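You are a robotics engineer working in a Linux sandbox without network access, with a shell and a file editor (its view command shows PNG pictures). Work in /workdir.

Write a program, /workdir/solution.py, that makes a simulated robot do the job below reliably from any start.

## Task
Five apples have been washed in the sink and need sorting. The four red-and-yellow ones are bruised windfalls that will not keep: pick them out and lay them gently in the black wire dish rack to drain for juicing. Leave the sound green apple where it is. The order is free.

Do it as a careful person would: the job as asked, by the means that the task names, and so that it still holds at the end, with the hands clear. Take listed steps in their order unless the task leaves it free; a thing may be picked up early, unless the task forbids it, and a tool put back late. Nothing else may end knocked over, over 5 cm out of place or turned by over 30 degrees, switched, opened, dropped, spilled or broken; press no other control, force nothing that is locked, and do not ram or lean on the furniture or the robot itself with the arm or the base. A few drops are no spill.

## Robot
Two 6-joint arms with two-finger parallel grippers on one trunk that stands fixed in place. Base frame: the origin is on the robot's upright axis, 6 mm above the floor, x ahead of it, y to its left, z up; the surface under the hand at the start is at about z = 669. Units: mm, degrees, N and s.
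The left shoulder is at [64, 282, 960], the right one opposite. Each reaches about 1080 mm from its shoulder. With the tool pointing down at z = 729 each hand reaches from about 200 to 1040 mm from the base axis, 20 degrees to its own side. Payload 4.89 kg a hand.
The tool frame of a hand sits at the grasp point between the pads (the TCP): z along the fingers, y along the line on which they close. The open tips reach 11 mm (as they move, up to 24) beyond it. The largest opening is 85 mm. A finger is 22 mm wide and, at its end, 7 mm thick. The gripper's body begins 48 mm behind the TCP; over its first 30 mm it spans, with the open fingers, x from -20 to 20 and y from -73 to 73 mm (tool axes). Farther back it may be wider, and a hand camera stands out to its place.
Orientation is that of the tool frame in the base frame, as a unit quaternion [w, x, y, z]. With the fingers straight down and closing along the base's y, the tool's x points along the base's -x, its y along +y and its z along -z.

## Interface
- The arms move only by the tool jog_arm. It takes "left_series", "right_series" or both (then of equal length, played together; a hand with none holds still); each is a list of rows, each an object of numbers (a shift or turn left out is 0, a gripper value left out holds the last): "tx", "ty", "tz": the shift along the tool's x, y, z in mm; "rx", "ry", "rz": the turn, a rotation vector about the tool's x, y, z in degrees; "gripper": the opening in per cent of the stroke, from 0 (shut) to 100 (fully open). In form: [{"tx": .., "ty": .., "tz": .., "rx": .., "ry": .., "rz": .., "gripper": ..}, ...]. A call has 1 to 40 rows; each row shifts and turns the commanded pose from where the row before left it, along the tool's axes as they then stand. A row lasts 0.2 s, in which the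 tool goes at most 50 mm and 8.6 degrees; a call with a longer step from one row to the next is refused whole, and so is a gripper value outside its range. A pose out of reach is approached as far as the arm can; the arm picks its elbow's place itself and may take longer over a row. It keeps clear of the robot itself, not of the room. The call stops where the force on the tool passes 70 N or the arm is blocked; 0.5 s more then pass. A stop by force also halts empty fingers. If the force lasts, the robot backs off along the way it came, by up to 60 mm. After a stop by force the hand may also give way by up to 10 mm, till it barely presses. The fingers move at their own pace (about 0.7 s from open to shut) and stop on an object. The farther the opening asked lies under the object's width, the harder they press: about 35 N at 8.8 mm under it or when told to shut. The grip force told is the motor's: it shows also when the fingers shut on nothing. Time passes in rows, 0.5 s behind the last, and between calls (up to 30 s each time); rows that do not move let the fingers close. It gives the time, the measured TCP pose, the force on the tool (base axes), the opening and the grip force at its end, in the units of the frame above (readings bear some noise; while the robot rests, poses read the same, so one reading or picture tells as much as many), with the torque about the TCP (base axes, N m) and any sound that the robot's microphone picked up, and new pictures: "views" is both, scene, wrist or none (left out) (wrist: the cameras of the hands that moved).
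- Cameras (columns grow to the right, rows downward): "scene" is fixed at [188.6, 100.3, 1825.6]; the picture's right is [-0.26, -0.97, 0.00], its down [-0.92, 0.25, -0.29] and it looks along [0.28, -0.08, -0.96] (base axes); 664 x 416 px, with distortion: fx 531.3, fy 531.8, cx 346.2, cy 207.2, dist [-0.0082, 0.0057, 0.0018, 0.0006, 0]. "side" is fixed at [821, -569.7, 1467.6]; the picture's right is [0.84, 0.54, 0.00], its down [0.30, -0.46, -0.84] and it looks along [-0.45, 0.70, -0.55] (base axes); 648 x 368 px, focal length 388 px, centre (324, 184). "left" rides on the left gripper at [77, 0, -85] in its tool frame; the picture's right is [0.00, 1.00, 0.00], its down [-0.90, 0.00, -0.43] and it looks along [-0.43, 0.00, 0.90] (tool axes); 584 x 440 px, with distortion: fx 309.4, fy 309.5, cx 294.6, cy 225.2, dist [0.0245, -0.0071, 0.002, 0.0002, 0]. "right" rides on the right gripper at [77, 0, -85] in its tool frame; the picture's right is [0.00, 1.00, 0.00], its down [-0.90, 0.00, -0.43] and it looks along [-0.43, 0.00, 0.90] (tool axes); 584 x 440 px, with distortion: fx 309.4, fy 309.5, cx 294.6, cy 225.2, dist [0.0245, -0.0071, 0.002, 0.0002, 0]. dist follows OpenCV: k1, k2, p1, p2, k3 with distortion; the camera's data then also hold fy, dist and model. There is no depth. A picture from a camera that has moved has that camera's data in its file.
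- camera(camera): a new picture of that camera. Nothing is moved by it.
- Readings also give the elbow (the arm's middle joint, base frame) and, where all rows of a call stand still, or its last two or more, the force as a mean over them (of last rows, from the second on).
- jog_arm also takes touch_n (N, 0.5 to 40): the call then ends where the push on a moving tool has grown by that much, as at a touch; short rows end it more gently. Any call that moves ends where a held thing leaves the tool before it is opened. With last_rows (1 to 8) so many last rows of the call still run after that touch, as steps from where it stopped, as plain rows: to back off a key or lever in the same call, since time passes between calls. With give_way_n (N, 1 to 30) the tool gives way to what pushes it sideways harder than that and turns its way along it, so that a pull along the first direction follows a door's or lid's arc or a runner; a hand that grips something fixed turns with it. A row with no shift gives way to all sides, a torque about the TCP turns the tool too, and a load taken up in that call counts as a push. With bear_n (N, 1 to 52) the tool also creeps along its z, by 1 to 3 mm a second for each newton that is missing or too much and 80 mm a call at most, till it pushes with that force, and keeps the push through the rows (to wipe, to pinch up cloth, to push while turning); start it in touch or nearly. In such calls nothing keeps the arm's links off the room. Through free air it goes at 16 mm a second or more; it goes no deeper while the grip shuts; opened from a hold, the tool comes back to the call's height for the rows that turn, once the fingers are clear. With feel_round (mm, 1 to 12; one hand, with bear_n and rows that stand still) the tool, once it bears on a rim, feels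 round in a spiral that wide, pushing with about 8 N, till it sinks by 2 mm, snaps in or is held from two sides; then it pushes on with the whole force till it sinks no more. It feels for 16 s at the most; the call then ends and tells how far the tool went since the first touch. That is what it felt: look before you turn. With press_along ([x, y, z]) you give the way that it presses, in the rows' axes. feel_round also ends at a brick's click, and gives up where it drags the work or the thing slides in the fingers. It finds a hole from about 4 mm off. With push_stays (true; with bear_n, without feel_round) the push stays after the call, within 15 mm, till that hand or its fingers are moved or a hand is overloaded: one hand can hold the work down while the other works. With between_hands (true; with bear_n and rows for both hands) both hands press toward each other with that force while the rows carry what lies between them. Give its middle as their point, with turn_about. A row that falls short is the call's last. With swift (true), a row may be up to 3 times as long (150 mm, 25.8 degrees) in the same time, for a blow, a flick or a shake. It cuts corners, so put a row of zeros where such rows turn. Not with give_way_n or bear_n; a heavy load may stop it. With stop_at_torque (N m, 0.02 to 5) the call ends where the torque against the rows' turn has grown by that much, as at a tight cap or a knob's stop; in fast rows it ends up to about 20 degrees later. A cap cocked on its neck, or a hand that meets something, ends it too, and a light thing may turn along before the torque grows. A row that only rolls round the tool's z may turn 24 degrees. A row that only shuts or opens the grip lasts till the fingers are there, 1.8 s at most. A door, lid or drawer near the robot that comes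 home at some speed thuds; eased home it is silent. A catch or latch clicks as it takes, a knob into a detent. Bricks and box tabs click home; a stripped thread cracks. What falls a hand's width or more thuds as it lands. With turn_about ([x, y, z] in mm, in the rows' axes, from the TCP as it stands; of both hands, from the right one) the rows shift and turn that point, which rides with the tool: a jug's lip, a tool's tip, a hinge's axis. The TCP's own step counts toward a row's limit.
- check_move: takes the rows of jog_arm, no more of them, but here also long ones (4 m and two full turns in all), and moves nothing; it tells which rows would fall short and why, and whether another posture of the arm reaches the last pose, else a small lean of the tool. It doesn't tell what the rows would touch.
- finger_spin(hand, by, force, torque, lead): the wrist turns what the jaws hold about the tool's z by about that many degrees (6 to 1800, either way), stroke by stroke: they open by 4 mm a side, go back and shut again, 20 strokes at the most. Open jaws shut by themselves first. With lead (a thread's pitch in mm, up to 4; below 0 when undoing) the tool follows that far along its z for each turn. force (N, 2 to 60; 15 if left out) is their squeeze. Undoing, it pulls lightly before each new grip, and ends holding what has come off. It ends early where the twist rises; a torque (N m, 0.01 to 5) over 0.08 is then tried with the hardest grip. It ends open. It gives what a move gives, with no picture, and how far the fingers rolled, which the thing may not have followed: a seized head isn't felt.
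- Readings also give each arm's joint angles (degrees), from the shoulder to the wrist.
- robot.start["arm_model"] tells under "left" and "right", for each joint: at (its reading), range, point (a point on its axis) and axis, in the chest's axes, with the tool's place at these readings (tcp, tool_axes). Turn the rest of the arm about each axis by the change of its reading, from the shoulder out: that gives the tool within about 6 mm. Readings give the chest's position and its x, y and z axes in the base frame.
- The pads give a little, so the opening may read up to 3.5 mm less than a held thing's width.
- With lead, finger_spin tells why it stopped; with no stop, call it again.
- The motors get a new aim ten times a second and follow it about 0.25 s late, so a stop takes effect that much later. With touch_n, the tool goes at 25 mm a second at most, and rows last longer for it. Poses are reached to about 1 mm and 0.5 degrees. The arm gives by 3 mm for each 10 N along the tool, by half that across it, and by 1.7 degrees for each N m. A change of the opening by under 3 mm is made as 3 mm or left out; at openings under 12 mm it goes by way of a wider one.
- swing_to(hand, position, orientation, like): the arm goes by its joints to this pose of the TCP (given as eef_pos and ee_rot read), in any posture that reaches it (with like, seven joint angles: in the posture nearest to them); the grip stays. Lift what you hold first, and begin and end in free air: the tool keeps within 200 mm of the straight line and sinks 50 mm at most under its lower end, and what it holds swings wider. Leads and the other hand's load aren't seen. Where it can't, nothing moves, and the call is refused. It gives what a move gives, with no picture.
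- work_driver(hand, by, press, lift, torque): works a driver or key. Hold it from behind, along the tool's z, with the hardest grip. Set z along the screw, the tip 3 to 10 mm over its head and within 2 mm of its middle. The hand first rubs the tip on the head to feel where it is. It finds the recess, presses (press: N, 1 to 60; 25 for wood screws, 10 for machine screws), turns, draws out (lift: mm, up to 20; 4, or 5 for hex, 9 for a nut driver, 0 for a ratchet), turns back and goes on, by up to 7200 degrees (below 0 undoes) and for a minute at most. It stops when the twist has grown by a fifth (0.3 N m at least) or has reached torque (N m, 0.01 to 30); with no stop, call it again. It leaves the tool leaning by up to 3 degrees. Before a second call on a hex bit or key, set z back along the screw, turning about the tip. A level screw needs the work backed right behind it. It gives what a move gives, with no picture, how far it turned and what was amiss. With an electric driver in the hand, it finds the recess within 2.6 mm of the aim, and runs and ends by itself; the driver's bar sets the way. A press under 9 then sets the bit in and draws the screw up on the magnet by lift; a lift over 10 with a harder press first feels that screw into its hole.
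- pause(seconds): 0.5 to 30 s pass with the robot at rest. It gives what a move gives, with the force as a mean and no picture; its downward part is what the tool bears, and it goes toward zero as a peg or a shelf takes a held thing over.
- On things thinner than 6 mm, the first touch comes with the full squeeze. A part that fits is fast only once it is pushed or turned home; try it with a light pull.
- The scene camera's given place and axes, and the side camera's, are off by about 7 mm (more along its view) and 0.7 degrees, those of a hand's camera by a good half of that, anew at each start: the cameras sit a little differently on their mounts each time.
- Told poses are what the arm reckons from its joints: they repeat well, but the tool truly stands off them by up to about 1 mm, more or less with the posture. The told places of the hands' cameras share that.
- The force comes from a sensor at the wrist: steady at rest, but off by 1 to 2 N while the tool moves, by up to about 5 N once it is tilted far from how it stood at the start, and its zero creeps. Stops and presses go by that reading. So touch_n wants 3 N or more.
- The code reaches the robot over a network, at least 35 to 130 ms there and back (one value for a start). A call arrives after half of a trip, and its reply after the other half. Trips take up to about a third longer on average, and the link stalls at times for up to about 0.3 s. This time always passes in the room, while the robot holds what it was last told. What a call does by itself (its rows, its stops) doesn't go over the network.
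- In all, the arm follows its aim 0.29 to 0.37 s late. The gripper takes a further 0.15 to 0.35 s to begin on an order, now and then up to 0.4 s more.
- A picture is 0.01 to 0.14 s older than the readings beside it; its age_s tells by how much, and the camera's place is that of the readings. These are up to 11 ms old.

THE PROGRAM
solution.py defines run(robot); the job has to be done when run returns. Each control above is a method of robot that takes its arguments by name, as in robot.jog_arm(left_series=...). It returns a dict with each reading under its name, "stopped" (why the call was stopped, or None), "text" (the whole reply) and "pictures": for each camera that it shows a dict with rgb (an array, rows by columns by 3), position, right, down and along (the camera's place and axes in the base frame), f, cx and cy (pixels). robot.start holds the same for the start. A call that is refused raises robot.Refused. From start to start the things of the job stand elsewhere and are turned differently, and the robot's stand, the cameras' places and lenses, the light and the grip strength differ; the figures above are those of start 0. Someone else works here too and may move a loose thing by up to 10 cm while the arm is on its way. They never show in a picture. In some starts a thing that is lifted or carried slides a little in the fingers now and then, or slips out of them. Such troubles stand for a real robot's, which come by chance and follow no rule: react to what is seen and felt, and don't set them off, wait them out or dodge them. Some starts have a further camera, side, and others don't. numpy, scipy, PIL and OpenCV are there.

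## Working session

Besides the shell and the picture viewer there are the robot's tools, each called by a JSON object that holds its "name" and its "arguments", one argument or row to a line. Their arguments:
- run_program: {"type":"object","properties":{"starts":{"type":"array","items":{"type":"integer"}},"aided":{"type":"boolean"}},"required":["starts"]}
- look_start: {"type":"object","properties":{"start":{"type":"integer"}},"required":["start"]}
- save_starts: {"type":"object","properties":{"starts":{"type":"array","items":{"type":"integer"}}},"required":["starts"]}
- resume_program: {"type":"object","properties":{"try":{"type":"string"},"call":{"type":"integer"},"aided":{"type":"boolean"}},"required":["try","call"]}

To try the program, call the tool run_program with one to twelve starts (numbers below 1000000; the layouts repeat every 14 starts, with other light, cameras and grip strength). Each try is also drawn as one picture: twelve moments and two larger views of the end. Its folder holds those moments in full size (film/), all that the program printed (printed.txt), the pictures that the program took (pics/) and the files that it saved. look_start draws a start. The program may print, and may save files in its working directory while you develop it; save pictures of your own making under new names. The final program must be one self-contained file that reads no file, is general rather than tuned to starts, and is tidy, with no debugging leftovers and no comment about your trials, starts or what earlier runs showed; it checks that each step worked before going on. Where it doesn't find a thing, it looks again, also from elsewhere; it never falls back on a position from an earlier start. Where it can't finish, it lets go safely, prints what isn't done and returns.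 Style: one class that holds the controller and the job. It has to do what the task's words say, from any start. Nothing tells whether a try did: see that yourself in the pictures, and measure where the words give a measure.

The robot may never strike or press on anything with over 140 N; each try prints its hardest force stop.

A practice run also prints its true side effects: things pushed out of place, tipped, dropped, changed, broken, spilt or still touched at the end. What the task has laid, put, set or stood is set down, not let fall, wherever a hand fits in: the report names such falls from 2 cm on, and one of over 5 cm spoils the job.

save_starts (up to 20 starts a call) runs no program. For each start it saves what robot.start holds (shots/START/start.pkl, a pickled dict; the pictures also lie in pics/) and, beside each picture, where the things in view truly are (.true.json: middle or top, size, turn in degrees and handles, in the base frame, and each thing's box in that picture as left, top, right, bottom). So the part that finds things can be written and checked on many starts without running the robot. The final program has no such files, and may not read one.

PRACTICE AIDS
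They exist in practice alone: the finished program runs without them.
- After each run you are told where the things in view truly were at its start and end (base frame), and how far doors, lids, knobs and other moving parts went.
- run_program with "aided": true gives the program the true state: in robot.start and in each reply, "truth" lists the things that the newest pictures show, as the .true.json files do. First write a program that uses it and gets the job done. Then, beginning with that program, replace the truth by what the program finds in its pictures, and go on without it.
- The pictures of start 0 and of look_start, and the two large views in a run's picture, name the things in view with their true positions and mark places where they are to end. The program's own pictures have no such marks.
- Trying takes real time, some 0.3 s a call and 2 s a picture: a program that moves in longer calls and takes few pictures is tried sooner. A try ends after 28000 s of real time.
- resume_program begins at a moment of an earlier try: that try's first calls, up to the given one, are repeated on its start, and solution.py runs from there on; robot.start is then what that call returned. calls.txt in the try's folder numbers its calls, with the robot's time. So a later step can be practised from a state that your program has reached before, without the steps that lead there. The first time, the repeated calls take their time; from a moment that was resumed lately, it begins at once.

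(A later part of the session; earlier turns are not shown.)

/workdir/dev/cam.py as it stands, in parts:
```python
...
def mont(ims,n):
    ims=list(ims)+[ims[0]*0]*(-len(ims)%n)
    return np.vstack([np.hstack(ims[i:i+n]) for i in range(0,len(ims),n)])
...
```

```bash
cd /workdir/dev; python3 -c "
from cam import *
ims=[]
for s in (27,18,20):
    S=pickle.load(open(f'../runs/003_start{s}/shots.pkl','rb'))
    ims+=[cv2.resize(x['pic']['rgb'][...,::-1],(438,330),interpolation=cv2.INTER_AREA) for x in S[:6]]
im=np.hstack([mont(ims[i:i+6],1) for i in (0,6,12)])
cv2.imwrite('m.png',im)
ims=[]
for s in (15,16,17,18,19,20,21,23,24,25,26,27):
    S=pickle.load(open(f'../runs/003_start{s}/shots.pkl','rb'))
    ims+=[S[2]['pic']['rgb'][:380,60:520,::-1]]
cv2.imwrite('m2.png',mont(ims,4))
"
```

```text
(no output)
```

View /workdir/dev/m.png

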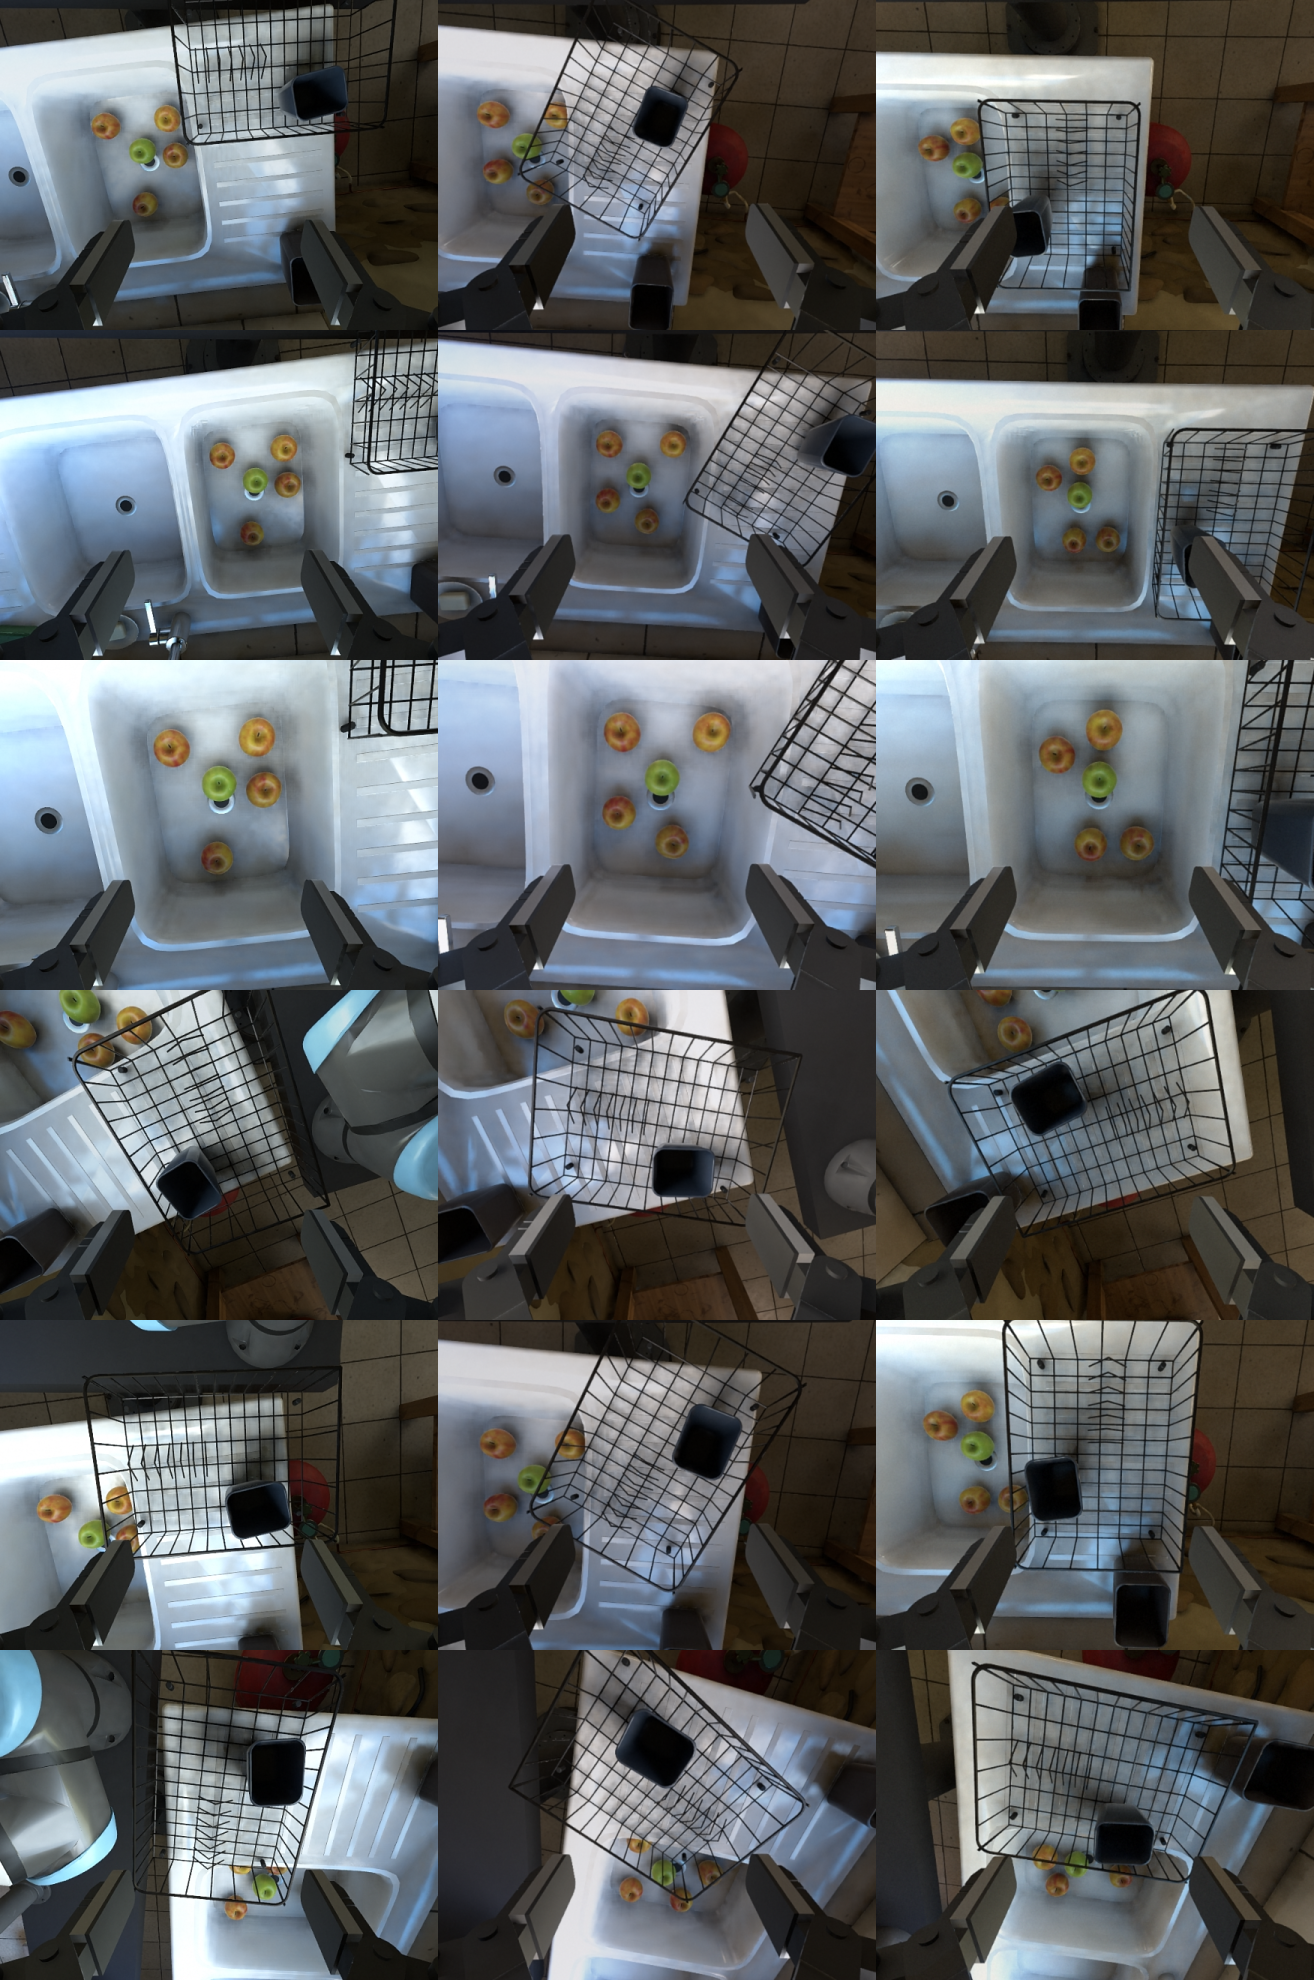

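View /workdir/dev/m2.png

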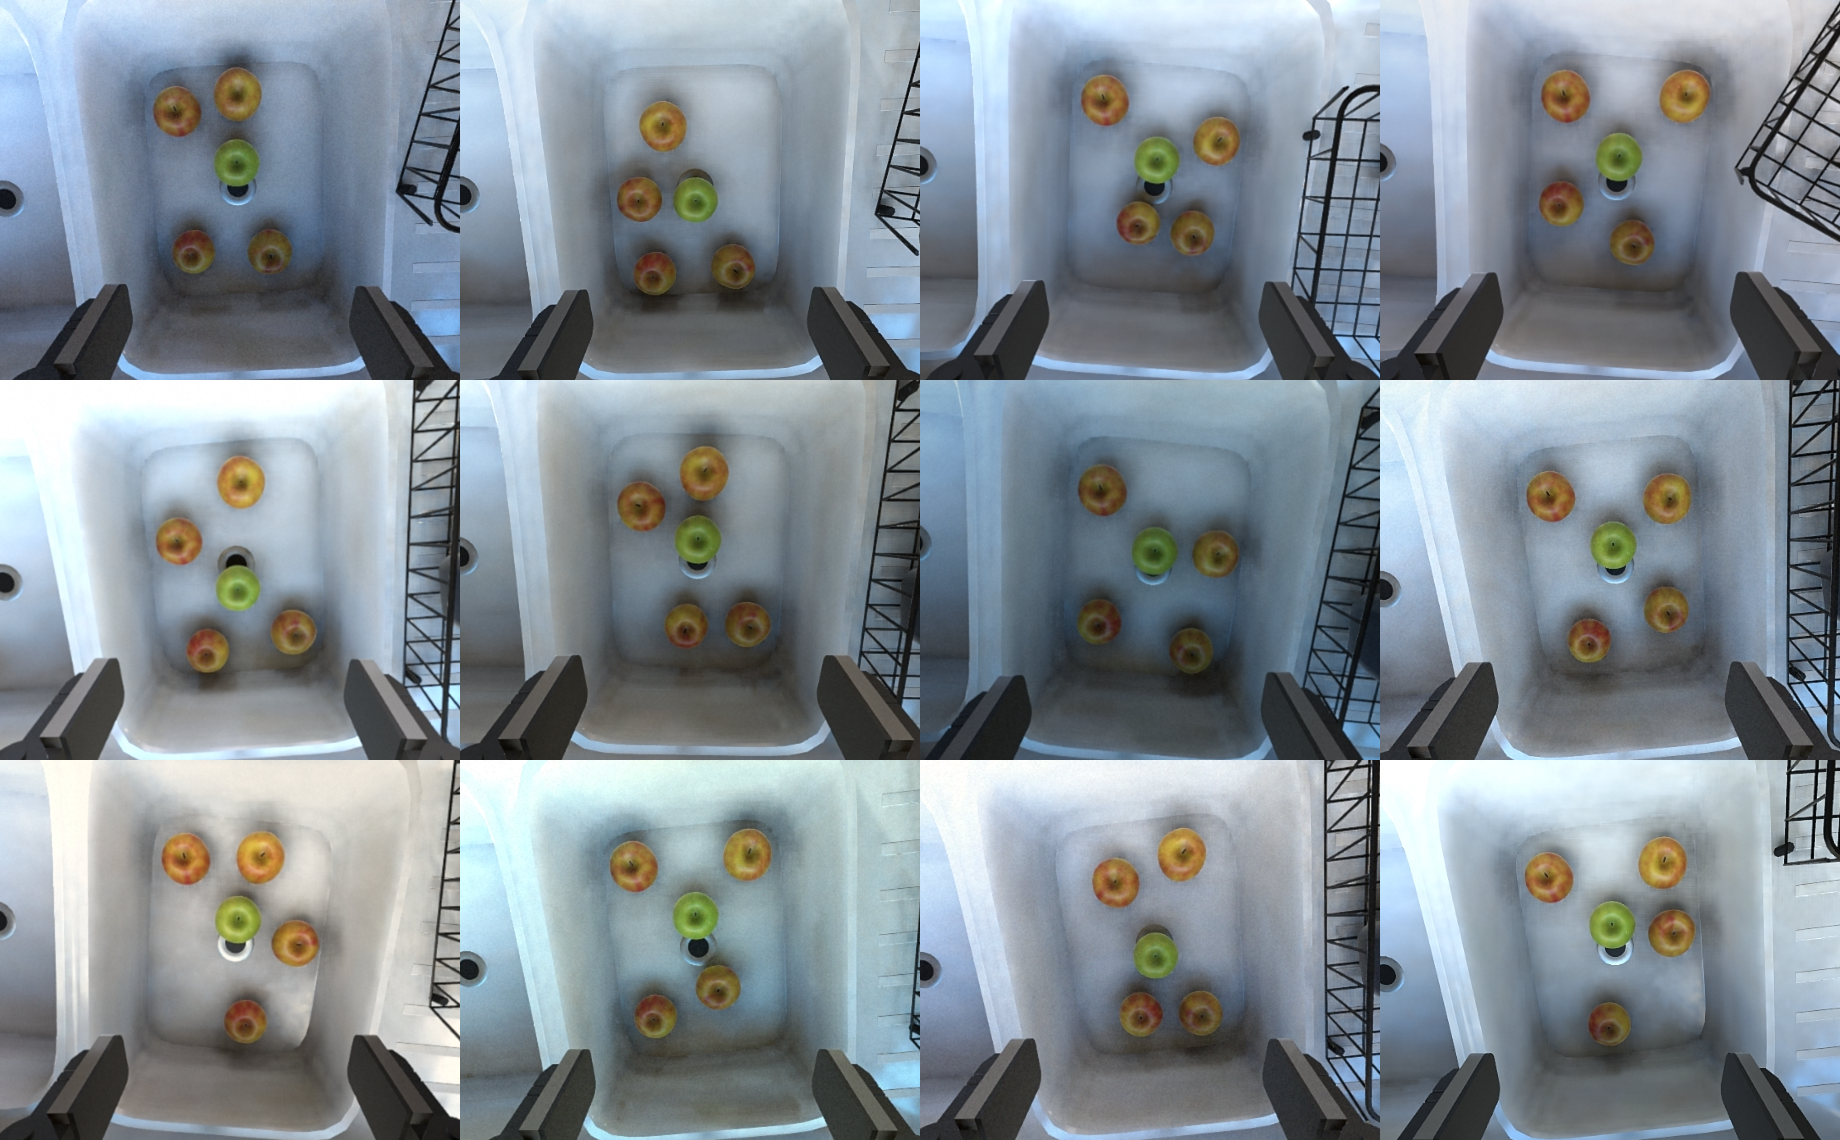

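```bash
cd /workdir/dev; python3 -c "
from cam import *
ims=[]
for s,i in ((21,2),(16,2),(24,2),(18,0),(27,4),(15,1)):
    S=pickle.load(open(f'../runs/003_start{s}/shots.pkl','rb'))
    rgb=cv2.GaussianBlur(S[i]['pic']['rgb'].astype(np.float32),(0,0),.8)
    g=rgb.min(2);hi=np.percentile(g,95);m=(g>.5*hi)&(rgb.max(2)<245)
    w=np.median(rgb[m],0);print(s,w,hi)
    n=rgb/w;top=n[...,:2].max(2)
    sat=(top-n[...,2])/(top+.12)
    hue=(n[...,1]-n[...,0])/(n[...,1]+n[...,0]+.05)
    ims+=[S[i]['pic']['rgb'][:330,:,::-1],cv2.applyColorMap((np.clip(sat,0,1)*255).astype(np.uint8),cv2.COLORMAP_JET)[:330],cv2.applyColorMap((np.clip(hue*2+.5,0,1)*255).astype(np.uint8),cv2.COLORMAP_JET)[:330]]
cv2.imwrite('m.png',mont(ims,3))
"
```

```text
21 [100.48814 124.64258 142.16588] 140.05177
16 [150.05127 166.17154 180.39813] 204.97018
24 [179.65453 179.80519 177.82762] 230.67703
18 [145.417   150.71289 161.29977] 199.6694
27 [166.25197 179.55939 188.35944] 233.55219
15 [134.7258  155.67546 184.9112 ] 211.15843
```

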